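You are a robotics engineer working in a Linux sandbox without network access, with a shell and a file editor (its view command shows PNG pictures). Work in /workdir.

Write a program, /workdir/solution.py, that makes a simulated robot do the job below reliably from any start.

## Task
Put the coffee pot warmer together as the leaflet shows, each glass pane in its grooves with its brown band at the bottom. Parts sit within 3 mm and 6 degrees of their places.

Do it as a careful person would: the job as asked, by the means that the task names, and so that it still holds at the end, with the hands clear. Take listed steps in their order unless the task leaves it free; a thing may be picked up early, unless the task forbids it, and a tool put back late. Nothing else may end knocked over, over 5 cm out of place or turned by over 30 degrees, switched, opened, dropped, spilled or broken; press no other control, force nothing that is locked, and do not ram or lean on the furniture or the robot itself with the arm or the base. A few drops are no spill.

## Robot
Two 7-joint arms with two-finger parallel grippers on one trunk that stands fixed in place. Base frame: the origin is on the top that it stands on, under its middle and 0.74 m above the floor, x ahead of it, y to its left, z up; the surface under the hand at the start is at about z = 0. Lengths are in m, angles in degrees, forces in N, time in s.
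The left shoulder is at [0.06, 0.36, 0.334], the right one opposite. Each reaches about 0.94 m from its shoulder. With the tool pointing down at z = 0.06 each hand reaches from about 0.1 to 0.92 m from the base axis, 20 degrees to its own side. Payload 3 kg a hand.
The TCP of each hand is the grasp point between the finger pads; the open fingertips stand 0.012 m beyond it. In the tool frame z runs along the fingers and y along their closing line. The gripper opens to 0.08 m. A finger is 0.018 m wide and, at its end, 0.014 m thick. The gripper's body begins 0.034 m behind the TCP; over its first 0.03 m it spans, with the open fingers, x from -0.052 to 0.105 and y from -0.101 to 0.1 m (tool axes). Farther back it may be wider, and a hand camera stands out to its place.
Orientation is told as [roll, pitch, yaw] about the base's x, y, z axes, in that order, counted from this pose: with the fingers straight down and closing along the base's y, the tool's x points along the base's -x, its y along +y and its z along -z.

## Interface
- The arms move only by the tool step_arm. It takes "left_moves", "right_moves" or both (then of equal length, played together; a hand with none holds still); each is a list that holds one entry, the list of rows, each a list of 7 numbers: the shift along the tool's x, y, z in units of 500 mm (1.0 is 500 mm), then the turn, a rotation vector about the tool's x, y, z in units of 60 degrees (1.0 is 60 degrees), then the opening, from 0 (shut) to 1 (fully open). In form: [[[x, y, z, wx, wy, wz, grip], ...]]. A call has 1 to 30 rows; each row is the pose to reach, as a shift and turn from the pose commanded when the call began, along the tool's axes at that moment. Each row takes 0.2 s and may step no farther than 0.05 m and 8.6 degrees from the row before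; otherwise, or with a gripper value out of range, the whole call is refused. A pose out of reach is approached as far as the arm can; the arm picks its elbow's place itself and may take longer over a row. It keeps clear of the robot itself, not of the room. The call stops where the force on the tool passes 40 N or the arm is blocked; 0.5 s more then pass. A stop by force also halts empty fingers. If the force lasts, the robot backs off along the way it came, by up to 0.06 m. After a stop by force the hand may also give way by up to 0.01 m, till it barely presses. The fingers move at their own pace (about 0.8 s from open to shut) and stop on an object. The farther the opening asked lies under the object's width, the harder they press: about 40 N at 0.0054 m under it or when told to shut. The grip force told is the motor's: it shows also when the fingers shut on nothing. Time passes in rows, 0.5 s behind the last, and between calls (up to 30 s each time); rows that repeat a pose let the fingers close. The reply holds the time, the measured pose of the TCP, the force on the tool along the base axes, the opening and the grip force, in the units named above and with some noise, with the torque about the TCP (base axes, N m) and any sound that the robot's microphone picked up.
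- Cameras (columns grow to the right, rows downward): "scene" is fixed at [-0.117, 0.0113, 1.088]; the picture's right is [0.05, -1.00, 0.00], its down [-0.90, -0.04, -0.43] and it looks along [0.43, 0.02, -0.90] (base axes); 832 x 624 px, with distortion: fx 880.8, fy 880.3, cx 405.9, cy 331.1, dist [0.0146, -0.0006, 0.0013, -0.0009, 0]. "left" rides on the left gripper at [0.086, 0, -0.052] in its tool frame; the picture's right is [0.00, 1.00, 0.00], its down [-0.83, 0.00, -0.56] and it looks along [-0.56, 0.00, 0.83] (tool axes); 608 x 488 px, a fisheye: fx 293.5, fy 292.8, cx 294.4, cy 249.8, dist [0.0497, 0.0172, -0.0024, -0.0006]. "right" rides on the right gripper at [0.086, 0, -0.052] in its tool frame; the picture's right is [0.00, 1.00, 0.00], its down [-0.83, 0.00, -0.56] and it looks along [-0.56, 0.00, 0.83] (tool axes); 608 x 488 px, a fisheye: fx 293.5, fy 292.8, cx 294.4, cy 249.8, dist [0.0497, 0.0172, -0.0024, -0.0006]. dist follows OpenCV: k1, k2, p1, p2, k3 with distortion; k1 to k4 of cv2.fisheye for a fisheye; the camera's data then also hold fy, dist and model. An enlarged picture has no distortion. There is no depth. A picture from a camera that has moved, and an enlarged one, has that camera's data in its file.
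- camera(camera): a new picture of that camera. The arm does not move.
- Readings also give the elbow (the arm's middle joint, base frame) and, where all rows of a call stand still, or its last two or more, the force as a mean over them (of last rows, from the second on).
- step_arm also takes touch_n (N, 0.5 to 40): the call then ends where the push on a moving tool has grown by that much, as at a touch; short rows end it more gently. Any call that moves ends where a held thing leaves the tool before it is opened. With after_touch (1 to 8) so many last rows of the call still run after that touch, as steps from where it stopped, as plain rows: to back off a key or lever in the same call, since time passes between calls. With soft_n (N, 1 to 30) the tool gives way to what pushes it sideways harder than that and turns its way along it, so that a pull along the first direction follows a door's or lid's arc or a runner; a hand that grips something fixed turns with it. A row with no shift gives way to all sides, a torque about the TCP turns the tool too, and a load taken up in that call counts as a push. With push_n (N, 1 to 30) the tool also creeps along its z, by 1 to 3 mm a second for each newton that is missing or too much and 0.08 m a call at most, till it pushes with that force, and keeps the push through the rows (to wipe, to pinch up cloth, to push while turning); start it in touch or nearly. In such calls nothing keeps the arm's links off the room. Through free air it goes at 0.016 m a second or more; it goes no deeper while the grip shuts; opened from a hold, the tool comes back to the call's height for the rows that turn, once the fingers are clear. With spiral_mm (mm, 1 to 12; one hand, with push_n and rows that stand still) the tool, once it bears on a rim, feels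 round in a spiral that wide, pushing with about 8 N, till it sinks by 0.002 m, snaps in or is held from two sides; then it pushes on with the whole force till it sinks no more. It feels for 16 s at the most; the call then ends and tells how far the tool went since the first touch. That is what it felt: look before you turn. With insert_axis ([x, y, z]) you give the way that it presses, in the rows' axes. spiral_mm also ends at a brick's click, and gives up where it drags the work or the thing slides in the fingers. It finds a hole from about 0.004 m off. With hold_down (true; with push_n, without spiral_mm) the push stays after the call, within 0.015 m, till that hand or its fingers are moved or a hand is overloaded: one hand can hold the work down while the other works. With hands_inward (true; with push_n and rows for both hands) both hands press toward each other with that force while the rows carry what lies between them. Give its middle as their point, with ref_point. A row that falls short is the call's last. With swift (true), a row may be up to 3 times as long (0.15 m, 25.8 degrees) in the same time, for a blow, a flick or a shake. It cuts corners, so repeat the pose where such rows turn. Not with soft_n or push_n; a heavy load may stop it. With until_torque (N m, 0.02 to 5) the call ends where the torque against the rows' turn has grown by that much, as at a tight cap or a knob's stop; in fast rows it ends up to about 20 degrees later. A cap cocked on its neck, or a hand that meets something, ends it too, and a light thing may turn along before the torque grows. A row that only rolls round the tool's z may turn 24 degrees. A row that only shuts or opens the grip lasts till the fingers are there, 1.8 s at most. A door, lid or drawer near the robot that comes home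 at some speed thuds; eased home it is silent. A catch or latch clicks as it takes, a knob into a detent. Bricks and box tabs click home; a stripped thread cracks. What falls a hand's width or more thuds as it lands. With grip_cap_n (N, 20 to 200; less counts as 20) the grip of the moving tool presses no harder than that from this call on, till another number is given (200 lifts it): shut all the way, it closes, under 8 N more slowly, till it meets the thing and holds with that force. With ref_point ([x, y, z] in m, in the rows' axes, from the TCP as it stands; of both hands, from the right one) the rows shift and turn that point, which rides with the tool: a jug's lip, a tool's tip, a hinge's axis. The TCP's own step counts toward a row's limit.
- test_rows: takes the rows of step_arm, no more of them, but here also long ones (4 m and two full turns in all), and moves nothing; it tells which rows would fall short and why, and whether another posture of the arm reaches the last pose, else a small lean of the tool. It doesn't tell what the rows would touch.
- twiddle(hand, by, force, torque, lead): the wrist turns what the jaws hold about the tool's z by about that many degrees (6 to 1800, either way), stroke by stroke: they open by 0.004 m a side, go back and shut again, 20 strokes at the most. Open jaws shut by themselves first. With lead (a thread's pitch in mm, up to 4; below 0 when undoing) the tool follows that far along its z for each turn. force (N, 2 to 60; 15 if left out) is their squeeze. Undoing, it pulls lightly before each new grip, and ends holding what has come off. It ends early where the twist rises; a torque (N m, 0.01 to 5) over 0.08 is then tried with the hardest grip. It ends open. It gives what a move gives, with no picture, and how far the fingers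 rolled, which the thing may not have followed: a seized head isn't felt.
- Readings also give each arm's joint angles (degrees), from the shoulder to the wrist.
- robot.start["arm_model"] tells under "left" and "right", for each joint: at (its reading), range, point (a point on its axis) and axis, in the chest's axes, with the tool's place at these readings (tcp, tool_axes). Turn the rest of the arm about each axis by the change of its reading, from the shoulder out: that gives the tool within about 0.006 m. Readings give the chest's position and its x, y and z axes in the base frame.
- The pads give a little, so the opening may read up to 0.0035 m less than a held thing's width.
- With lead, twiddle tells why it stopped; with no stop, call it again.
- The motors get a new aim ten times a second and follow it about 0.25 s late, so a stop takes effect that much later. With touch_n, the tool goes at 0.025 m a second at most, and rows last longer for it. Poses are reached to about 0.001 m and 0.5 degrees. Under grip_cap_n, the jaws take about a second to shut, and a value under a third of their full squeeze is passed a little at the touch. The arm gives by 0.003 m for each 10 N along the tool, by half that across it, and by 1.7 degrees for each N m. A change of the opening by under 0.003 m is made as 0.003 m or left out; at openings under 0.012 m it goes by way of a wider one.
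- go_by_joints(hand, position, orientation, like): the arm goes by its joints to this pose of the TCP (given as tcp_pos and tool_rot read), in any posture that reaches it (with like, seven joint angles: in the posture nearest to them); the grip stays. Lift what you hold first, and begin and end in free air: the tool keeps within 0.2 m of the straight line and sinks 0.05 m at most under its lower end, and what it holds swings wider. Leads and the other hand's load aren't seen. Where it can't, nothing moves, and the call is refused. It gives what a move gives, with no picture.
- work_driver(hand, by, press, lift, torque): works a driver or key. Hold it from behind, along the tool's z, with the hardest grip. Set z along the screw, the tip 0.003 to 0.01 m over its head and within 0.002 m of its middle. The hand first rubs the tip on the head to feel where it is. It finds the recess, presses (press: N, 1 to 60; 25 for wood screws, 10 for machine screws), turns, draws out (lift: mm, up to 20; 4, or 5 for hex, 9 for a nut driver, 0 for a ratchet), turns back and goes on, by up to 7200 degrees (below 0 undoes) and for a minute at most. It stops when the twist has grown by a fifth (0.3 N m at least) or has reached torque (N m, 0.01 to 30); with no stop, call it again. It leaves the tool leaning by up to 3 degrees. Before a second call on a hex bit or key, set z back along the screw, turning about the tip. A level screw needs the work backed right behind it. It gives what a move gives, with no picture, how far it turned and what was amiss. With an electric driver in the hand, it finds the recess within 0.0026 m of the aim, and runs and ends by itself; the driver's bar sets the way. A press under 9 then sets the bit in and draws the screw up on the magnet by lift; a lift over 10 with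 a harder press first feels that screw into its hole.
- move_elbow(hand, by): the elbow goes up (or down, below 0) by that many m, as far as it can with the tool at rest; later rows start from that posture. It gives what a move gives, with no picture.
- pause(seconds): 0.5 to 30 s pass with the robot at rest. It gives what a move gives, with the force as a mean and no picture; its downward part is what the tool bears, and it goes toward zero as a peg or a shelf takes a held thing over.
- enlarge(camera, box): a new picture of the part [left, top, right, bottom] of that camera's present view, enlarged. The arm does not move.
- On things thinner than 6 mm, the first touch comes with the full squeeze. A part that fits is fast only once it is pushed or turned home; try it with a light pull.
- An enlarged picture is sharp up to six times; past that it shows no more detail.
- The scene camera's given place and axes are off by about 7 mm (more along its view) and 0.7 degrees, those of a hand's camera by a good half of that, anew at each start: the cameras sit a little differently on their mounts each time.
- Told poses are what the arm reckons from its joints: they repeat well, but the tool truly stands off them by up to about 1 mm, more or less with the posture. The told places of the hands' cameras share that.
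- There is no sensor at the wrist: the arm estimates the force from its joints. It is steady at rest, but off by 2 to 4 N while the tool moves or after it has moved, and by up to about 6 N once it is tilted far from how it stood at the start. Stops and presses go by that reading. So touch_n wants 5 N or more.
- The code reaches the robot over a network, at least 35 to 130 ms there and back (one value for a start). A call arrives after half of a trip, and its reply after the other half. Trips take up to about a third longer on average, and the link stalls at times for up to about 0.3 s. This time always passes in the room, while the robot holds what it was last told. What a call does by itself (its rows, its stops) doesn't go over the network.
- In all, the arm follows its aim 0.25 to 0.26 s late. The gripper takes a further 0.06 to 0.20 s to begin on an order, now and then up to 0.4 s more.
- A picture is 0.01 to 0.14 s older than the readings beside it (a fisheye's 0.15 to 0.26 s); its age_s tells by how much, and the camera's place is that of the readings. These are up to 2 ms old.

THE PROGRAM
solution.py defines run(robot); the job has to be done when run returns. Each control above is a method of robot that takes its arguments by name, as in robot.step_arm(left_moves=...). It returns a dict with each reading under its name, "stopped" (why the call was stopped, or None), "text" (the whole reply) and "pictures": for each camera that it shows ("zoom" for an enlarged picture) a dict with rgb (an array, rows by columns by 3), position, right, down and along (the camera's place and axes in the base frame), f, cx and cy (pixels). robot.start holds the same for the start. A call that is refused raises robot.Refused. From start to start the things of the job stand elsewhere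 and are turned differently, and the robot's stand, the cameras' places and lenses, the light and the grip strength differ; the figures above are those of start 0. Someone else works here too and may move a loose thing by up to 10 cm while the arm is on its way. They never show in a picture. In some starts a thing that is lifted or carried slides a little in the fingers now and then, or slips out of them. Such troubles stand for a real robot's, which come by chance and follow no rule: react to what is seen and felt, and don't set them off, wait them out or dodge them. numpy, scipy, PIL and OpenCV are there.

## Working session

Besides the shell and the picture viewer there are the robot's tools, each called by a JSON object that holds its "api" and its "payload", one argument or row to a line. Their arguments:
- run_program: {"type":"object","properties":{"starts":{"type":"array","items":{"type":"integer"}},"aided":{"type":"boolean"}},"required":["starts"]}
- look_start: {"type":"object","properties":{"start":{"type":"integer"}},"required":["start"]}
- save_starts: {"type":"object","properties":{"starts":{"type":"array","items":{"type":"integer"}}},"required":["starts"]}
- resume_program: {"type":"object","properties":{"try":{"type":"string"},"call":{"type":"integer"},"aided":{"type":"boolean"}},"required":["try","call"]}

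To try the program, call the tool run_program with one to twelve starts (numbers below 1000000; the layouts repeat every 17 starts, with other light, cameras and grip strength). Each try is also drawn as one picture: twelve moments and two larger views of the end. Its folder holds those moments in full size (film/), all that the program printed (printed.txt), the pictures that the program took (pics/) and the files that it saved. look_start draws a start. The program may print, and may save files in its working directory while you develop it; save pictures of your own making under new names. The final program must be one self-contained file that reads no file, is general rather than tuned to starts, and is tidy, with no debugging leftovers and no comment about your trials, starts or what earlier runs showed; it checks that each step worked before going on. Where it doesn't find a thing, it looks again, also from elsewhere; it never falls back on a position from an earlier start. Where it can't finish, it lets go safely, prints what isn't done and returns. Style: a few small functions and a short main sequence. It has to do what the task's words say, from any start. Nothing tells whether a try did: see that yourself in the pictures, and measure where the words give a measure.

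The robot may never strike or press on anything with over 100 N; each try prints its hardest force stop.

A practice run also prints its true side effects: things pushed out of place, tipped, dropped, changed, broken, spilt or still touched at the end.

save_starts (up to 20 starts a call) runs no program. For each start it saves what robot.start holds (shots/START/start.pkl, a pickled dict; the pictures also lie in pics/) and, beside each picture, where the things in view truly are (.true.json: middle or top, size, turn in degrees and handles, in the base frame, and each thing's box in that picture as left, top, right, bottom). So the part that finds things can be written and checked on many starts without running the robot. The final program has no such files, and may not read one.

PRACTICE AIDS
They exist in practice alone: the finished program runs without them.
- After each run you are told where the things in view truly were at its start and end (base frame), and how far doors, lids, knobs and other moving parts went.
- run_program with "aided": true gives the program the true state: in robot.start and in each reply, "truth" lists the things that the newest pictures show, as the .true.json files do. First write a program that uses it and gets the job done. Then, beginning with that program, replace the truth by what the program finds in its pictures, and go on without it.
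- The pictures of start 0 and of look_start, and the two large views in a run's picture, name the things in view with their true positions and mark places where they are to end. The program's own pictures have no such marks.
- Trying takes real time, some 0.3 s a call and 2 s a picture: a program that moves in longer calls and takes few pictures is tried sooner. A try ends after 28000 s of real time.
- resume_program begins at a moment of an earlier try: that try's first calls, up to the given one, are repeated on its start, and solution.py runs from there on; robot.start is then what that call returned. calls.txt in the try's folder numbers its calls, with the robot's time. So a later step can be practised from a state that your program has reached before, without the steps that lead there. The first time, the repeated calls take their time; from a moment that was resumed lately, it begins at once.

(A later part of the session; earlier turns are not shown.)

View /workdir/tmp/show.png

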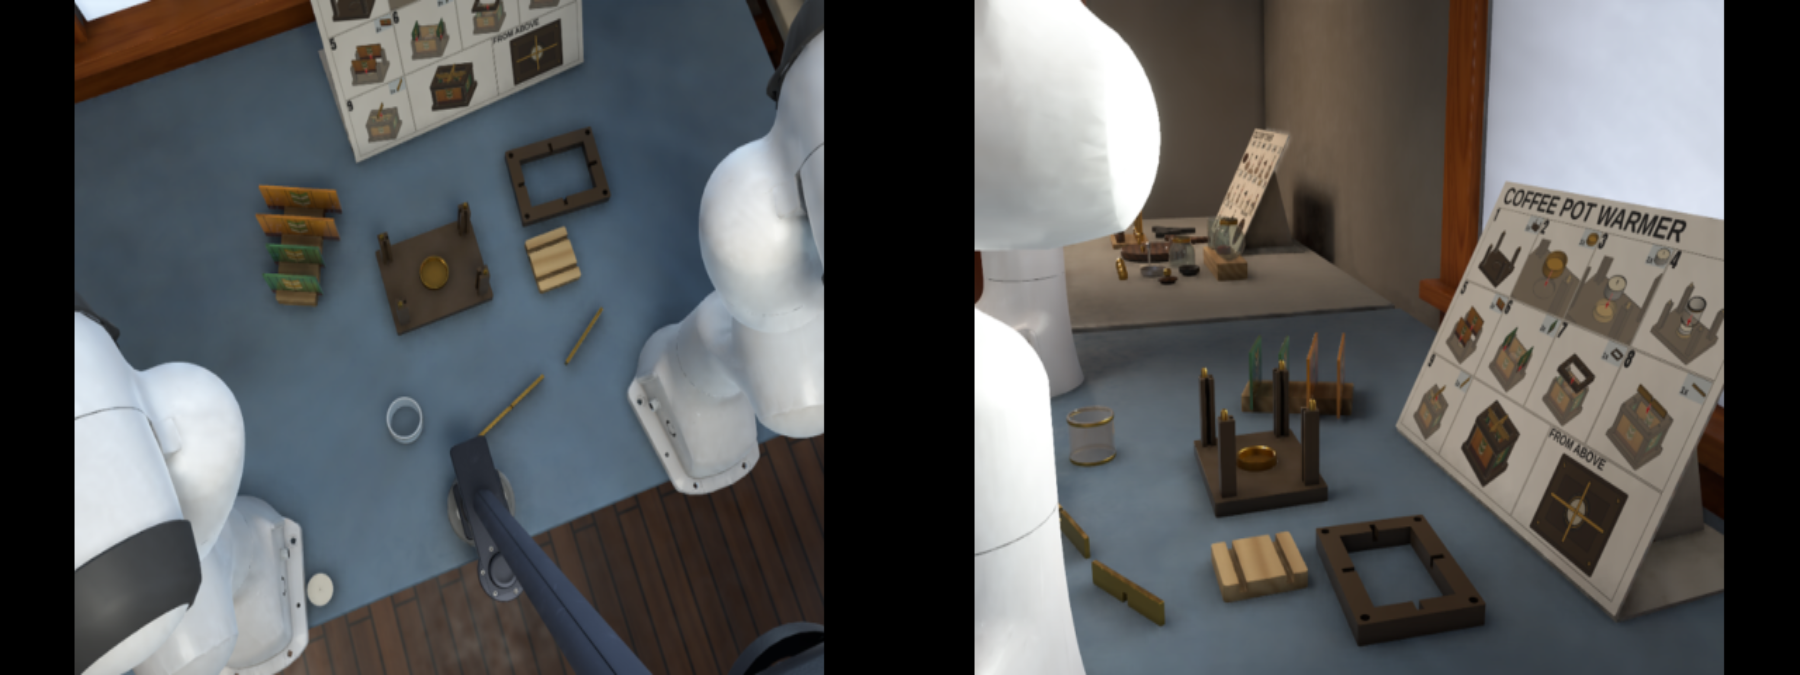

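{"api": "run_program", "payload": {
  "starts": [120,124,126,127,128,129,130,131,132,133,134,135]
}}

```text
start 120: the program ran to its end; ended at 737 s after 419 calls; force stops 0; side effects: none; picture: runs/039_start120/film.png
truly, at the start (base frame, m): brass candle cup middle [0.176, -0.122, 0.006], turned 169.0 degrees; white tealight middle [0.479, 0.245, 0.008], turned -81.0 degrees; short glass chimney middle [0.106, -0.019, 0.023], turned 33.0 degrees; short green glass pane middle [0.302, 0.158, 0.04], turned -72.0 degrees; short green glass pane middle [0.341, 0.17, 0.04], turned -72.0 degrees; long orange glass pane middle [0.379, 0.182, 0.04], turned -72.0 degrees; long orange glass pane middle [0.417, 0.194, 0.04], turned -72.0 degrees; bronze crown frame middle [0.408, -0.266, 0.008], turned -86.0 degrees; long brass grate bar middle [0.23, -0.073, 0.009], turned -86.0 degrees; short brass grate bar middle [0.166, -0.21, 0.009], turned -1.0 degrees; leaflet middle [0.613, -0.031, 0.133], turned -98.0 degrees; bronze warmer base middle [0.315, -0.03, 0.047], turned -90.0 degrees; beech bar stand middle [0.275, -0.22, 0.007], turned -90.0 degrees; beech pane stand middle [0.36, 0.176, 0.01], turned -72.0 degrees
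truly, at the end (base frame, m): brass candle cup middle [0.315, -0.03, 0.016], turned 79.0 degrees; white tealight middle [0.315, -0.029, 0.022], turned 9.0 degrees; short glass chimney middle [0.315, -0.03, 0.037], turned 33.0 degrees; short green glass pane middle [0.316, 0.035, 0.048], turned 0.0 degrees; short green glass pane middle [0.316, -0.095, 0.048], turned 0.0 degrees; long orange glass pane middle [0.27, -0.03, 0.048], turned -90.0 degrees; long orange glass pane middle [0.36, -0.029, 0.048], turned -90.0 degrees; bronze crown frame middle [0.315, -0.03, 0.092], turned -90.0 degrees; long brass grate bar middle [0.315, -0.03, 0.1], turned -90.0 degrees; short brass grate bar middle [0.316, -0.03, 0.1], turned 0.0 degrees
The warmer is put together.

start 124: the program ran to its end; ended at 745 s after 401 calls; force stops 0; side effects: none; picture: runs/039_start124/film.png
truly, at the start (base frame, m): brass candle cup middle [0.178, 0.072, 0.006], turned -21.0 degrees; white tealight middle [0.485, 0.248, 0.008], turned 105.0 degrees; short glass chimney middle [0.277, 0.177, 0.023], turned -145.0 degrees; short green glass pane middle [0.381, 0.146, 0.04], turned -91.0 degrees; short green glass pane middle [0.421, 0.145, 0.04], turned -91.0 degrees; long orange glass pane middle [0.461, 0.144, 0.04], turned -91.0 degrees; long orange glass pane middle [0.501, 0.144, 0.04], turned -91.0 degrees; bronze crown frame middle [0.459, -0.259, 0.008], turned -92.0 degrees; long brass grate bar middle [0.045, -0.099, 0.009], turned 2.0 degrees; short brass grate bar middle [0.191, -0.113, 0.009], turned 57.0 degrees; leaflet middle [0.641, -0.046, 0.133], turned -92.0 degrees; beech pane stand middle [0.441, 0.145, 0.01], turned -91.0 degrees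; bronze warmer base middle [0.315, -0.03, 0.047], turned -90.0 degrees; beech bar stand middle [0.275, -0.22, 0.007], turned -90.0 degrees
truly, at the end (base frame, m): brass candle cup middle [0.315, -0.03, 0.016], turned -141.0 degrees; white tealight middle [0.314, -0.029, 0.022], turned -53.0 degrees; short glass chimney middle [0.315, -0.029, 0.037], turned -86.0 degrees; short green glass pane middle [0.316, 0.035, 0.048], turned 0.0 degrees; short green glass pane middle [0.316, -0.095, 0.048], turned 180.0 degrees; long orange glass pane middle [0.36, -0.031, 0.048], turned -90.0 degrees; long orange glass pane middle [0.27, -0.031, 0.048], turned -90.0 degrees; bronze crown frame middle [0.315, -0.03, 0.092], turned -90.0 degrees; long brass grate bar middle [0.315, -0.03, 0.1], turned -90.0 degrees; short brass grate bar middle [0.315, -0.03, 0.1], turned -180.0 degrees
The warmer is put together.

start 126: the program ran to its end; ended at 732 s after 420 calls; force stops 0; side effects: none; picture: runs/039_start126/film.png
truly, at the start (base frame, m): brass candle cup middle [0.432, 0.074, 0.006], turned -64.0 degrees; white tealight middle [0.206, 0.37, 0.008], turned -15.0 degrees; short glass chimney middle [0.378, 0.405, 0.023], turned 63.0 degrees; short green glass pane middle [0.356, 0.284, 0.04], turned -99.0 degrees; short green glass pane middle [0.396, 0.278, 0.04], turned -99.0 degrees; long orange glass pane middle [0.435, 0.272, 0.04], turned -99.0 degrees; long orange glass pane middle [0.475, 0.266, 0.04], turned -99.0 degrees; bronze crown frame middle [0.437, -0.095, 0.008], turned -9.0 degrees; long brass grate bar middle [0.24, 0.241, 0.009], turned 147.0 degrees; short brass grate bar middle [0.101, 0.081, 0.009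], turned -141.0 degrees; leaflet middle [0.644, 0.06, 0.133], turned -89.0 degrees; bronze warmer base middle [0.315, 0.07, 0.047], turned -90.0 degrees; beech pane stand middle [0.415, 0.275, 0.01], turned -99.0 degrees; beech bar stand middle [0.275, -0.12, 0.007], turned -90.0 degrees
truly, at the end (base frame, m): brass candle cup middle [0.315, 0.07, 0.016], turned 27.0 degrees; white tealight middle [0.315, 0.07, 0.022], turned 104.0 degrees; short glass chimney middle [0.314, 0.07, 0.037], turned -87.0 degrees; short green glass pane middle [0.315, 0.135, 0.048], turned 0.0 degrees; short green glass pane middle [0.315, 0.005, 0.048], turned -180.0 degrees; long orange glass pane middle [0.27, 0.071, 0.048], turned -90.0 degrees; long orange glass pane middle [0.36, 0.071, 0.048], turned -90.0 degrees; bronze crown frame middle [0.315, 0.071, 0.092], turned 90.0 degrees; long brass grate bar middle [0.315, 0.071, 0.1], turned 90.0 degrees; short brass grate bar middle [0.315, 0.071, 0.1], turned 180.0 degrees
The warmer is put together.

start 127: the program ran to its end; ended at 712 s after 420 calls; force stops 0; side effects: none; picture: runs/039_start127/film.png
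truly, at the start (base frame, m): brass candle cup middle [0.16, 0.094, 0.006], turned 136.0 degrees; white tealight middle [0.467, -0.103, 0.008], turned -20.0 degrees; short glass chimney middle [0.26, 0.02, 0.023], turned 85.0 degrees; short green glass pane middle [0.326, 0.038, 0.04], turned -83.0 degrees; short green glass pane middle [0.365, 0.043, 0.04], turned -83.0 degrees; long orange glass pane middle [0.405, 0.048, 0.04], turned -83.0 degrees; long orange glass pane middle [0.445, 0.053, 0.04], turned -83.0 degrees; bronze crown frame middle [0.412, -0.329, 0.008], turned -91.0 degrees; long brass grate bar middle [0.404, -0.159, 0.009], turned 81.0 degrees; short brass grate bar middle [0.328, -0.297, 0.009], turned 90.0 degrees; leaflet middle [0.615, -0.132, 0.133], turned -90.0 degrees; beech pane stand middle [0.385, 0.045, 0.01], turned -83.0 degrees; bronze warmer base middle [0.315, -0.13, 0.047], turned -90.0 degrees; beech bar stand middle [0.275, -0.32, 0.007], turned -90.0 degrees
truly, at the end (base frame, m): brass candle cup middle [0.315, -0.131, 0.016], turned 27.0 degrees; white tealight middle [0.315, -0.13, 0.022], turned 111.0 degrees; short glass chimney middle [0.316, -0.131, 0.037], turned 130.0 degrees; short green glass pane middle [0.315, -0.195, 0.048], turned 0.0 degrees; short green glass pane middle [0.315, -0.065, 0.048], turned 0.0 degrees; long orange glass pane middle [0.36, -0.131, 0.048], turned -90.0 degrees; long orange glass pane middle [0.27, -0.13, 0.048], turned -90.0 degrees; bronze crown frame middle [0.315, -0.131, 0.092], turned -90.0 degrees; long brass grate bar middle [0.315, -0.131, 0.1], turned -90.0 degrees; short brass grate bar middle [0.315, -0.131, 0.1], turned -180.0 degrees
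The warmer is put together.

start 128: the program ran to its end; ended at 731 s after 422 calls; force stops 0; side effects: none; picture: runs/039_start128/film.png
truly, at the start (base frame, m): brass candle cup middle [0.16, 0.077, 0.006], turned 79.0 degrees; white tealight middle [0.143, -0.014, 0.008], turned -74.0 degrees; short glass chimney middle [0.321, 0.221, 0.023], turned -23.0 degrees; short green glass pane middle [0.253, 0.087, 0.04], turned -126.0 degrees; short green glass pane middle [0.285, 0.063, 0.04], turned -126.0 degrees; long orange glass pane middle [0.317, 0.04, 0.04], turned -126.0 degrees; long orange glass pane middle [0.35, 0.016, 0.04], turned -126.0 degrees; bronze crown frame middle [0.371, -0.356, 0.008], turned 170.0 degrees; long brass grate bar middle [0.109, -0.123, 0.009], turned -93.0 degrees; short brass grate bar middle [0.225, -0.279, 0.009], turned 14.0 degrees; leaflet middle [0.541, -0.035, 0.133], turned -92.0 degrees; beech pane stand middle [0.301, 0.052, 0.01], turned -126.0 degrees
truly, at the end (base frame, m): brass candle cup middle [0.265, -0.129, 0.016], turned -34.0 degrees; white tealight middle [0.265, -0.129, 0.022], turned 15.0 degrees; short glass chimney middle [0.265, -0.129, 0.037], turned 60.0 degrees; short green glass pane middle [0.265, -0.195, 0.048], turned 0.0 degrees; short green glass pane middle [0.265, -0.065, 0.048], turned 180.0 degrees; long orange glass pane middle [0.31, -0.13, 0.048], turned -90.0 degrees; long orange glass pane middle [0.22, -0.13, 0.048], turned -90.0 degrees; bronze crown frame middle [0.266, -0.13, 0.092], turned 90.0 degrees; long brass grate bar middle [0.266, -0.13, 0.1], turned 90.0 degrees; short brass grate bar middle [0.266, -0.13, 0.1], turned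 0.0 degrees
The warmer is put together.

start 129: the program ran to its end; ended at 860 s after 456 calls; force stops 0; side effects: none; picture: runs/039_start129/film.png
truly, at the start (base frame, m): brass candle cup middle [0.226, 0.127, 0.006], turned -72.0 degrees; white tealight middle [0.078, 0.24, 0.008], turned -179.0 degrees; short glass chimney middle [0.138, 0.075, 0.023], turned 88.0 degrees; short green glass pane middle [0.361, 0.186, 0.04], turned -112.0 degrees; short green glass pane middle [0.399, 0.171, 0.04], turned -112.0 degrees; long orange glass pane middle [0.436, 0.156, 0.04], turned -112.0 degrees; long orange glass pane middle [0.473, 0.141, 0.04], turned -112.0 degrees; bronze crown frame middle [0.388, -0.27, 0.008], turned 87.0 degrees; long brass grate bar middle [0.105, -0.085, 0.009], turned 110.0 degrees; short brass grate bar middle [0.158, -0.229, 0.009], turned 123.0 degrees; leaflet middle [0.625, -0.163, 0.133], turned -86.0 degrees; beech pane stand middle [0.417, 0.164, 0.01], turned -112.0 degrees; bronze warmer base middle [0.315, -0.03, 0.047], turned -90.0 degrees
truly, at the end (base frame, m): brass candle cup middle [0.315, -0.03, 0.016], turned -10.0 degrees; white tealight middle [0.316, -0.031, 0.022], turned -119.0 degrees; short glass chimney middle [0.316, -0.03, 0.037], turned 89.0 degrees; short green glass pane middle [0.315, 0.035, 0.048], turned 180.0 degrees; short green glass pane middle [0.315, -0.096, 0.048], turned 0.0 degrees; long orange glass pane middle [0.27, -0.03, 0.048], turned -90.0 degrees; long orange glass pane middle [0.36, -0.031, 0.048], turned -90.0 degrees; bronze crown frame middle [0.315, -0.03, 0.092], turned 90.0 degrees; long brass grate bar middle [0.315, -0.03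, 0.1], turned -90.0 degrees; short brass grate bar middle [0.315, -0.03, 0.1], turned 0.0 degrees
the cup is no longer where it was
The warmer is put together.

start 130: the program ran to its end; ended at 994 s after 430 calls; force stops 0; side effects: none; picture: runs/039_start130/film.png
truly, at the start (base frame, m): brass candle cup middle [0.316, 0.235, 0.006], turned 86.0 degrees; white tealight middle [0.423, -0.001, 0.008], turned 62.0 degrees; short glass chimney middle [0.219, 0.112, 0.023], turned -11.0 degrees; short green glass pane middle [0.342, 0.149, 0.04], turned -114.0 degrees; short green glass pane middle [0.379, 0.132, 0.04], turned -114.0 degrees; long orange glass pane middle [0.415, 0.116, 0.04], turned -114.0 degrees; long orange glass pane middle [0.452, 0.099, 0.04], turned -114.0 degrees; bronze crown frame middle [0.428, -0.259, 0.008], turned -94.0 degrees; long brass grate bar middle [0.145, -0.132, 0.009], turned -100.0 degrees; short brass grate bar middle [0.212, -0.218, 0.009], turned -101.0 degrees; leaflet middle [0.632, -0.134, 0.133], turned -93.0 degrees; beech pane stand middle [0.397, 0.124, 0.01], turned -114.0 degrees; bronze warmer base middle [0.315, -0.08, 0.047], turned -90.0 degrees
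truly, at the end (base frame, m): brass candle cup middle [0.315, -0.081, 0.016], turned 15.0 degrees; white tealight middle [0.315, -0.08, 0.022], turned 10.0 degrees; short glass chimney middle [0.315, -0.08, 0.037], turned 94.0 degrees; short green glass pane middle [0.343, 0.149, 0.04], turned -114.0 degrees; short green glass pane middle [0.379, 0.133, 0.04], turned -114.0 degrees; long orange glass pane middle [0.36, -0.081, 0.048], turned -90.0 degrees; long orange glass pane middle [0.51, 0.06, 0.002], turned -112.0 degrees; bronze crown frame middle [0.428, -0.259, 0.008], turned -94.0 degrees; long brass grate bar middle [0.145, -0.132, 0.009], turned -100.0 degrees; short brass grate bar middle [0.212, -0.218, 0.009], turned -101.0 degrees
the long pane 1 slipped out of the fingers
the long pane 2 slipped out of the fingers
the long pane 2 cannot be reached
the long pane 2 cannot be reached
the long pane 2 cannot be reached
Not done: long pane 2, short pane 1, short pane 2, frame, long bar, short bar

start 131: the program ran to its end; ended at 773 s after 427 calls; force stops 0; side effects: none; picture: runs/039_start131/film.png
truly, at the start (base frame, m): brass candle cup middle [0.188, 0.216, 0.006], turned -117.0 degrees; white tealight middle [0.169, -0.102, 0.008], turned 173.0 degrees; short glass chimney middle [0.245, 0.315, 0.023], turned 152.0 degrees; short green glass pane middle [0.376, 0.128, 0.04], turned -87.0 degrees; short green glass pane middle [0.416, 0.13, 0.04], turned -87.0 degrees; long orange glass pane middle [0.456, 0.133, 0.04], turned -87.0 degrees; long orange glass pane middle [0.496, 0.135, 0.04], turned -87.0 degrees; bronze crown frame middle [0.427, -0.234, 0.008], turned 152.0 degrees; long brass grate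 bar middle [0.177, -0.217, 0.016], turned -122.0 degrees; short brass grate bar middle [0.191, 0.048, 0.009], turned 75.0 degrees; leaflet middle [0.635, -0.064, 0.133], turned -91.0 degrees; beech pane stand middle [0.436, 0.131, 0.01], turned -87.0 degrees; bronze warmer base middle [0.315, -0.03, 0.047], turned -90.0 degrees
truly, at the end (base frame, m): brass candle cup middle [0.315, -0.031, 0.016], turned -124.0 degrees; white tealight middle [0.315, -0.03, 0.022], turned 82.0 degrees; short glass chimney middle [0.315, -0.031, 0.037], turned 129.0 degrees; short green glass pane middle [0.314, -0.096, 0.048], turned 0.0 degrees; short green glass pane middle [0.315, 0.035, 0.048], turned 180.0 degrees; long orange glass pane middle [0.27, -0.03, 0.048], turned -90.0 degrees; long orange glass pane middle [0.36, -0.031, 0.048], turned -90.0 degrees; bronze crown frame middle [0.316, -0.031, 0.092], turned -90.0 degrees; long brass grate bar middle [0.316, -0.031, 0.1], turned -90.0 degrees; short brass grate bar middle [0.316, -0.031, 0.1], turned 0.0 degrees
The warmer is put together.

start 132: the program ran to its end; ended at 778 s after 409 calls; force stops 0; side effects: none; picture: runs/039_start132/film.png
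truly, at the start (base frame, m): brass candle cup middle [0.193, 0.071, 0.006], turned -127.0 degrees; white tealight middle [0.185, -0.164, 0.008], turned 26.0 degrees; short glass chimney middle [0.291, 0.154, 0.023], turned 8.0 degrees; short green glass pane middle [0.311, -0.014, 0.04], turned -83.0 degrees; short green glass pane middle [0.351, -0.009, 0.04], turned -83.0 degrees; long orange glass pane middle [0.391, -0.004, 0.04], turned -83.0 degrees; long orange glass pane middle [0.43, 0.001, 0.04], turned -83.0 degrees; bronze crown frame middle [0.42, -0.502, 0.008], turned 174.0 degrees; long brass grate bar middle [0.448, -0.234, 0.009], turned -103.0 degrees; short brass grate bar middle [0.161, -0.504, 0.009], turned -109.0 degrees; leaflet middle [0.623, -0.272, 0.133], turned -89.0 degrees; bronze warmer base middle [0.315, -0.23, 0.047], turned -90.0 degrees; beech bar stand middle [0.275, -0.42, 0.007], turned -90.0 degrees; beech pane stand middle [0.371, -0.007, 0.01], turned -83.0 degrees
truly, at the end (base frame, m): brass candle cup middle [0.315, -0.23, 0.016], turned -30.0 degrees; white tealight middle [0.316, -0.23, 0.022], turned 85.0 degrees; short glass chimney middle [0.316, -0.23, 0.037], turned 151.0 degrees; short green glass pane middle [0.316, -0.295, 0.048], turned 180.0 degrees; short green glass pane middle [0.315, -0.165, 0.048], turned 0.0 degrees; long orange glass pane middle [0.361, -0.23, 0.048], turned -90.0 degrees; long orange glass pane middle [0.27, -0.23, 0.048], turned -90.0 degrees; bronze crown frame middle [0.316, -0.23, 0.092], turned -90.0 degrees; long brass grate bar middle [0.315, -0.229, 0.1], turned -90.0 degrees; short brass grate bar middle [0.315, -0.23, 0.1], turned 0.0 degrees
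The warmer is put together.

start 133: the program ran to its end; ended at 801 s after 428 calls; force stops 0; side effects: none; picture: runs/039_start133/film.png
truly, at the start (base frame, m): brass candle cup middle [0.189, 0.15, 0.006], turned -107.0 degrees; white tealight middle [0.08, 0.047, 0.008], turned 88.0 degrees; short glass chimney middle [0.321, 0.318, 0.023], turned -174.0 degrees; short green glass pane middle [0.278, 0.095, 0.04], turned -88.0 degrees; short green glass pane middle [0.318, 0.096, 0.04], turned -88.0 degrees; long orange glass pane middle [0.358, 0.098, 0.04], turned -88.0 degrees; long orange glass pane middle [0.398, 0.099, 0.04], turned -88.0 degrees; bronze crown frame middle [0.299, -0.297, 0.008], turned -94.0 degrees; long brass grate bar middle [0.36, -0.045, 0.009], turned 52.0 degrees; short brass grate bar middle [0.042, -0.187, 0.009], turned -149.0 degrees; leaflet middle [0.538, -0.206, 0.133], turned -89.0 degrees; beech pane stand middle [0.338, 0.097, 0.01], turned -88.0 degrees; bronze warmer base middle [0.215, -0.08, 0.047], turned -90.0 degrees
truly, at the end (base frame, m): brass candle cup middle [0.214, -0.08, 0.016], turned 12.0 degrees; white tealight middle [0.215, -0.08, 0.022], turned -146.0 degrees; short glass chimney middle [0.215, -0.08, 0.037], turned -62.0 degrees; short green glass pane middle [0.215, -0.016, 0.048], turned 0.0 degrees; short green glass pane middle [0.215, -0.145, 0.048], turned 180.0 degrees; long orange glass pane middle [0.26, -0.081, 0.048], turned -90.0 degrees; long orange glass pane middle [0.17, -0.081, 0.048], turned -90.0 degrees; bronze crown frame middle [0.215, -0.08, 0.092], turned -90.0 degrees; long brass grate bar middle [0.216, -0.08, 0.1], turned -90.0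 degrees; short brass grate bar middle [0.215, -0.08, 0.1], turned 180.0 degrees
The warmer is put together.

start 134: the program ran to its end; ended at 807 s after 439 calls; force stops 0; side effects: none; picture: runs/039_start134/film.png
truly, at the start (base frame, m): brass candle cup middle [0.473, 0.363, 0.006], turned -78.0 degrees; white tealight middle [0.147, 0.091, 0.008], turned -162.0 degrees; short glass chimney middle [0.26, 0.458, 0.023], turned 55.0 degrees; short green glass pane middle [0.297, 0.256, 0.04], turned -103.0 degrees; short green glass pane middle [0.336, 0.247, 0.04], turned -103.0 degrees; long orange glass pane middle [0.375, 0.238, 0.04], turned -103.0 degrees; long orange glass pane middle [0.414, 0.229, 0.04], turned -103.0 degrees; bronze crown frame middle [0.411, -0.142, 0.008], turned -90.0 degrees; long brass grate bar middle [0.119, -0.043, 0.009], turned 60.0 degrees; short brass grate bar middle [0.292, -0.22, 0.009], turned 76.0 degrees; leaflet middle [0.611, 0.007, 0.133], turned -95.0 degrees; bronze warmer base middle [0.315, 0.07, 0.047], turned -90.0 degrees; beech pane stand middle [0.356, 0.242, 0.01], turned -103.0 degrees; beech bar stand middle [0.275, -0.12, 0.007], turned -90.0 degrees
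truly, at the end (base frame, m): brass candle cup middle [0.315, 0.07, 0.016], turned -18.0 degrees; white tealight middle [0.315, 0.069, 0.022], turned -94.0 degrees; short glass chimney middle [0.315, 0.069, 0.037], turned -57.0 degrees; short green glass pane middle [0.315, 0.135, 0.048], turned 180.0 degrees; short green glass pane middle [0.315, 0.005, 0.048], turned -180.0 degrees; long orange glass pane middle [0.36, 0.07, 0.048], turned -90.0 degrees; long orange glass pane middle [0.27, 0.071, 0.048], turned -90.0 degrees; bronze crown frame middle [0.315, 0.07, 0.092], turned -90.0 degrees; long brass grate bar middle [0.315, 0.07, 0.1], turned 90.0 degrees; short brass grate bar middle [0.316, 0.069, 0.1], turned -180.0 degrees
the frame is no longer where it was
The warmer is put together.

start 135: the program ran to its end; ended at 722 s after 418 calls; force stops 0; side effects: none; picture: runs/039_start135/film.png
truly, at the start (base frame, m): brass candle cup middle [0.43, 0.337, 0.006], turned 99.0 degrees; white tealight middle [0.469, 0.01, 0.008], turned 100.0 degrees; short glass chimney middle [0.175, 0.117, 0.023], turned -173.0 degrees; short green glass pane middle [0.313, 0.244, 0.04], turned -110.0 degrees; short green glass pane middle [0.351, 0.23, 0.04], turned -110.0 degrees; long orange glass pane middle [0.388, 0.216, 0.04], turned -110.0 degrees; long orange glass pane middle [0.426, 0.202, 0.04], turned -110.0 degrees; bronze crown frame middle [0.415, -0.168, 0.008], turned 14.0 degrees; long brass grate bar middle [0.14, 0.002, 0.009], turned -48.0 degrees; short brass grate bar middle [0.108, -0.148, 0.009], turned -12.0 degrees; leaflet middle [0.643, 0.028, 0.133], turned -90.0 degrees; beech pane stand middle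 [0.369, 0.223, 0.01], turned -110.0 degrees; bronze warmer base middle [0.315, 0.02, 0.047], turned -90.0 degrees
truly, at the end (base frame, m): brass candle cup middle [0.315, 0.02, 0.016], turned 114.0 degrees; white tealight middle [0.315, 0.02, 0.022], turned -170.0 degrees; short glass chimney middle [0.316, 0.019, 0.037], turned 14.0 degrees; short green glass pane middle [0.315, 0.085, 0.048], turned 180.0 degrees; short green glass pane middle [0.316, -0.045, 0.048], turned 0.0 degrees; long orange glass pane middle [0.36, 0.019, 0.048], turned -90.0 degrees; long orange glass pane middle [0.27, 0.02, 0.048], turned -90.0 degrees; bronze crown frame middle [0.315, 0.02, 0.092], turned 90.0 degrees; long brass grate bar middle [0.315, 0.019, 0.1], turned -90.0 degrees; short brass grate bar middle [0.315, 0.02, 0.1], turned 0.0 degrees
the chimney is no longer where it was
The warmer is put together.
```

```bash
cd /workdir; for s in 120 124 $(seq 126 135); do echo "$s $(tail -1 runs/039_start$s/log.txt) notes: $(grep -cE 'NOTE (retry|hold)' runs/039_start$s/log.txt) stops: $(grep -c STOP runs/039_start$s/log.txt)"; done; grep -vE "search (frame|leaflet|bar|cup|tea|long bar|short bar|chim)" runs/039_start130/log.txt | sed -n '/FITTED chimney/,$p' | cut -c1-190 | head -120; python - <<'E'
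import cv2,glob,numpy as np
ims=[]
for s in (120,124,*range(126,136)):
    im=cv2.imread(f'/workdir/runs/039_start{s}/film.png');h,w=im.shape[:2]
    if s==120: print(h,w)
    ims.append(im)
E
```

```text
120 [737s c419] real 2123s cpu 276s notes: 1 stops: 0
124 [745s c401] real 1895s cpu 214s notes: 0 stops: 0
126 [732s c420] real 2051s cpu 243s notes: 0 stops: 0
127 [712s c420] real 2164s cpu 302s notes: 1 stops: 0
128 [731s c422] real 2278s cpu 347s notes: 0 stops: 0
129 [860s c456] real 2437s cpu 406s notes: 0 stops: 0
130 [994s c430] real 2885s cpu 907s notes: 2 stops: 2
131 [773s c427] real 2070s cpu 236s notes: 3 stops: 0
132 [778s c409] real 2139s cpu 288s notes: 1 stops: 0
133 [801s c428] real 2227s cpu 286s notes: 1 stops: 0
134 [807s c439] real 2186s cpu 325s notes: 0 stops: 0
135 [722s c418] real 2068s cpu 316s notes: 0 stops: 0
[330s c163] FITTED chimney [ 0.46 -0.06  0.    0.    0.    0.  ]
[352s c171]   v28 settle long pane 1 0.87 d[ 1.09 -0.32  0.13 -1.   -0.08 -0.05] 
[356s c174]   v29 settle long pane 1 0.84 d[-0.06  0.22  0.05  0.11 -0.04 -0.01] 
[360s c176]     move True z69.2 off[-0.29  0.25 -0.26] goal F[-1.2, -0.6, -1.0] w21.8
[362s c178] grip left 0 -> 3.6 F27.3 at[415.3 114.8  68.9]
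[363s c179] TOOK long pane 1 ('left', np.float64(5.5), np.float64(0.0), array([ 0.,  0., 63.,  0., -0.,  0.]))
[365s c180] STOP step_arm stopped in row 5 (left hand): the held thing left the tool; the commanded pose is now the measured one | []
[365s c180]     move False z189.0 off[-0.01  0.03  0.1 ] goal[ 29.65 169.46   0.18] F[-0.3, 0.7, 0.3] w0.0 q[-16.1  -5.7  54.  146.5   7.4  37.4 -79.3]
[365s c180] TROUBLE the long pane 1 slipped out of the fingers
[374s c185] grip left 80 -> 80.1 F0.0 at[353.8 389.5 350.3]
[395s c195] grip right 80 -> 80.1 F0.2 at[353.5 130.1 349.4]
[410s c207]   search base 0.71 at[314.52 -79.8   -0.04  89.97] 
[410s c207]   search long pane 1 0.84 at[451.65  99.24   5.76  65.5 ] 
[410s c207]   search long pane 2 0.45 at[404.12 140.98   6.16 155.41] 
[410s c207]   search long pane 2 0.48 at[ 387.41  131.78    5.87 -114.31] 
[410s c207]   search long pane 2 0.78 at[ 417.83  119.11   17.66 -109.1 ] 
[410s c207]   search long pane 2 0.48 at[383.04  94.99  21.9  113.81] 
[410s c207]   search long pane 2 0.48 at[409.25 152.68  26.75 -16.12] 
[410s c207]   search long pane 2 0.41 at[383.5   94.37   1.67 113.8 ] 
[410s c207]   search short pane 1 0.69 at[345.5  147.85   5.99  65.68] 
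[410s c207]   search short pane 1 0.72 at[ 381.37  131.83    5.91 -113.63] 
[410s c207]   search short pane 1 0.70 at[ 411.35  117.88   18.03 -109.59] 
[410s c207]   search short pane 1 0.20 at[411.83 130.81  21.96 -83.81] 
[410s c207]   search short pane 1 0.00 at[ 0.  0. 27.  0.] 
[410s c207]   search short pane 1 0.00 at[0. 0. 2. 0.] 
[410s c207]   search short pane 2 0.58 at[ 373.74  144.38    6.   -114.18] 
[410s c207]   search short pane 2 0.72 at[ 381.37  131.83    5.91 -113.63] 
[410s c207]   search short pane 2 0.70 at[ 411.35  117.88   18.03 -109.59] 
[410s c207]   search short pane 2 0.00 at[ 0.  0. 22.  0.] 
[410s c207]   search short pane 2 0.00 at[ 0.  0. 27.  0.] 
[410s c207]   search short pane 2 0.00 at[0. 0. 2. 0.] 
[447s c211]   v34 settle long pane 2 0.89 d[-0.34 -0.16  0.02  0.47 -0.09 -0.07] 
[451s c214]   v35 settle long pane 2 0.87 d[ 0.11  0.26 -0.05 -0.11 -0.    0.07] 
[454s c216]     move True z80.7 off[-0.53  0.15 -0.15] goal F[-1.6, -0.7, -0.8] w2.2
[458s c217]     move True z86.7 off[-0.33 -0.25 -0.15] goal F[-1.4, 1.7, -1.5] w2.2
[497s c234] grip right 80 -> 80.1 F0.0 at[354.1 130.1 349.9]
[512s c246]   search base 0.72 at[314.61 -79.86  -0.03  89.96] 
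[512s c246]   search long pane 1 0.87 at[417.06 119.1    5.85  65.51] 
[512s c246]   search long pane 2 0.85 at[ 451.39   99.04    5.8  -114.48] 
[512s c246]   search short pane 1 0.71 at[377.98 132.86   5.96  65.46] 
[512s c246]   search short pane 1 0.70 at[ 388.31  128.26    6.   -114.13] 
[512s c246]   search short pane 1 0.50 at[ 386.51  138.36   18.04 -108.89] 
[512s c246]   search short pane 1 0.43 at[330.35 163.74  21.64  51.04] 
[512s c246]   search short pane 1 0.13 at[424.64 152.5   27.   -55.82] 
[512s c246]   search short pane 1 0.08 at[429.8  155.91   1.99 -64.08] 
[512s c246]   search short pane 2 0.69 at[342.95 148.62   5.98  65.41] 
[512s c246]   search short pane 2 0.61 at[ 346.12  147.01    6.03 -114.37] 
[512s c246]   search short pane 2 0.49 at[ 384.62  139.19   18.02 -109.43] 
[512s c246]   search short pane 2 0.00 at[ 0.  0. 22.  0.] 
[512s c246]   search short pane 2 0.00 at[ 0.  0. 27.  0.] 
[512s c246]   search short pane 2 0.00 at[0. 0. 2. 0.] 
[559s c254]   v40 settle long pane 1 0.88 d[-0.88 -0.59  0.3   0.25  0.05 -0.04] 
[563s c257]   v41 settle long pane 1 0.81 d[ 0.16 -0.14  0.13  0.09 -0.11 -0.11] 
[567s c259]     move True z69.3 off[ 0.4  -0.1   0.02] goal F[0.3, 0.9, 0.3] w22.4
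[570s c261] grip left 0 -> 3.6 F27.2 at[417.7 117.9  69.2]
[570s c262] TOOK long pane 1 ('left', np.float64(5.5), np.float64(180.0), array([ 0.,  0., 63.,  0., -0.,  0.]))
[570s c262] NOTE retry long pane 1
[575s c265]   v42 find_in_fingers long pane 1 0.69 d[ 0.42 -0.55 -4.43 -0.34 -0.5  -0.04] 
[575s c265] NOTE hold long pane 1 v42 [ 0.42 -4.43 -0.5 ] 
[575s c265]   v42 settle base 0.70 d[ 1.09 -0.4  -0.17  0.01  0.14 -0.09] 
[579s c269]   v43 find_in_fingers long pane 1 0.75 d[ 0.38  0.32 -4.35  0.04 -0.49 -0.15] 
[579s c269]   v43 settle base 0.74 d[-0.07  0.39  0.05 -0.01  0.07 -0.  ] 
[581s c270]     move True z152.7 off[ 0.04 -0.5  -0.27] goal F[0.1, 2.4, -1.1] w3.6
[582s c271]     move True z148.7 off[-0.06 -0.1   0.23] goal F[-0.6, 1.4, -0.6] w3.6
[586s c272]     move True z85.2 off[ 0.24 -0.6   0.73] goal F[0.0, 1.0, -0.8] w3.6
[587s c273]     move True z80.2 off[ 0.24 -0.6   1.03] goal F[-0.5, 1.3, 2.3] w3.6
[590s c276] grip left 22 -> 21.6 F0.2 at[360.2 -81.9  81.3]
[594s c279] elbow [ 44.9  16.7  10.7 130.2  -6.4  34.1 -29.6]
[597s c282]   v44 settle base 0.72 d[ 0.33  0.06  0.29  0.03 -0.1  -0.03] 
[597s c282]   v44 settle long pane 1 0.67 d[ 0.7   0.17  0.1  -0.21 -0.16  0.11] 
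[597s c282] FITTED long pane 1 [0.7  0.17 0.   0.   0.   0.11]
[606s c286]   v45 settle long pane 2 0.81 d[ 0.58  1.18  0.3  -0.32 -0.04 -0.14] 
[610s c289]   v46 settle long pane 2 0.77 d[-0.09  0.31  0.06  0.11 -0.04  0.03] 
[613s c291]     move True z69.2 off[0.19 0.14 0.04] goal F[0.6, -0.3, -0.3] w21.6
[616s c293] grip left 0 -> 3.6 F26.7 at[452.7  98.2  69.2]
[616s c294] TOOK long pane 2 ('left', np.float64(4.9), np.float64(0.0), array([ 0.,  0., 63.,  0., -0.,  0.]))
[618s c295] STOP step_arm stopped in row 4 (left hand): the held thing left the tool; the commanded pose is now the measured one | []
[618s c295]     move False z189.0 off[-0.05  0.08 -0.5 ] goal[191.39 162.23  -0.42] F[-0.4, 0.6, 0.0] w0.0 q[ 23.   -0.3  13.6 142.8   0.3  37.6 -76. ]
[618s c295] TROUBLE the long pane 2 slipped out of the fingers
[627s c300] grip left 80 -> 80.1 F0.1 at[354.1 389.7 349.8]
[661s c320]   search base 0.70 at[314.42 -80.16   0.01 -90.06] 
[661s c320]   search long pane 2 0.43 at[448.34  91.45   5.98  64.04] 
[661s c320]   search long pane 2 0.41 at[ 436.52   84.6     5.97 -116.04] 
[661s c320]   search long pane 2 0.39 at[414.38 147.21  17.85 -26.92] 
[661s c320]   search long pane 2 0.64 at[459.27 135.53  22.05 -19.05] 
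[661s c320]   search long pane 2 0.68 at[445.57  91.04  26.97  41.88] 
[661s c320]   search long pane 2 0.60 at[468.09 130.59   1.73 -19.52] 
[661s c320]   search short pane 1 0.74 at[378.86 132.83   6.    65.33] 
[661s c320]   search short pane 2 0.68 at[343.84 148.4    6.04  65.19] 
[661s c320]   search short pane 2 0.61 at[ 347.18  147.12    6.03 -114.48] 
[661s c320]   search short pane 2 0.47 at[ 380.59  132.74   18.08 -109.64] 
[661s c320]   search short pane 2 0.00 at[ 0.  0. 22.  0.] 
[661s c320]   search short pane 2 0.00 at[ 0.  0. 27.  0.] 
[661s c320]   search short pane 2 0.00 at[0. 0. 2. 0.] 
[698s c324]   v51 settle long pane 2 0.44 d[ 0.44  1.4   3.29  0.07  0.25 -0.07] 
[703s c327]   v52 settle long pane 2 0.43 d[-2.25  0.45  2.23 -0.02 -0.34  0.13] 
[706s c329]     move True z33.5 off[ 0.36  0.11 -0.26] goal F[-1.8, -0.1, 0.7] w1.7
[713s c331]     move True z14.5 off[-0.43  0.89  1.94] goal F[-2.8, 1.8, 4.7] w1.7
[752s c348] grip right 80 -> 79.8 F0.0 at[354.2 130.3 350. ]
[766s c360]   search base 0.71 at[314.62 -80.05   0.03 -90.07] 
[766s c360]   search long pane 2 0.41 at[444.18  69.43   5.98 154.94] 
[766s c360]   search long pane 2 0.39 at[381.45  92.91   5.98 155.4 ] 
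[766s c360]   search long pane 2 0.15 at[337.13 156.73  17.97  50.32] 
[766s c360]   search long pane 2 0.59 at[412.09 156.83  22.38 -19.22] 
[766s c360]   search long pane 2 0.58 at[396.79 158.51  26.61 -16.28] 
[766s c360]   search long pane 2 0.84 at[478.3   73.09   1.86  52.68] 
[766s c360]   search short pane 1 0.75 at[379.13 132.74   6.    65.24] 
[766s c360]   search short pane 2 0.68 at[343.75 148.23   6.    65.16] 
[766s c360]   search short pane 2 0.64 at[ 346.91  146.84    6.03 -114.44] 
[766s c360]   search short pane 2 0.42 at[ 381.17  132.06   18.01 -109.57] 
[766s c360]   search short pane 2 0.00 at[ 0.  0. 22.  0.] 
[766s c360]   search short pane 2 0.00 at[ 0.  0. 27.  0.] 
[766s c360]   search short pane 2 0.00 at[0. 0. 2. 0.] 
[804s c365]   v57 settle long pane 2 0.79 d[ 0.36 -0.78  0.19  0.   -0.08 -0.01] 
[804s c365] TOOK long pane 2 None
[804s c365] TROUBLE the long pane 2 cannot be reached
[855s c391]   search base 0.71 at[314.48 -80.07   0.15 -90.07] 
[855s c391]   search long pane 2 0.40 at[374.02 112.79   6.07 145.81] 
[855s c391]   search long pane 2 0.41 at[373.29 108.58   5.82 157.98] 
[855s c391]   search long pane 2 0.23 at[359.76 130.16  17.99  56.56] 
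1000 1280
```

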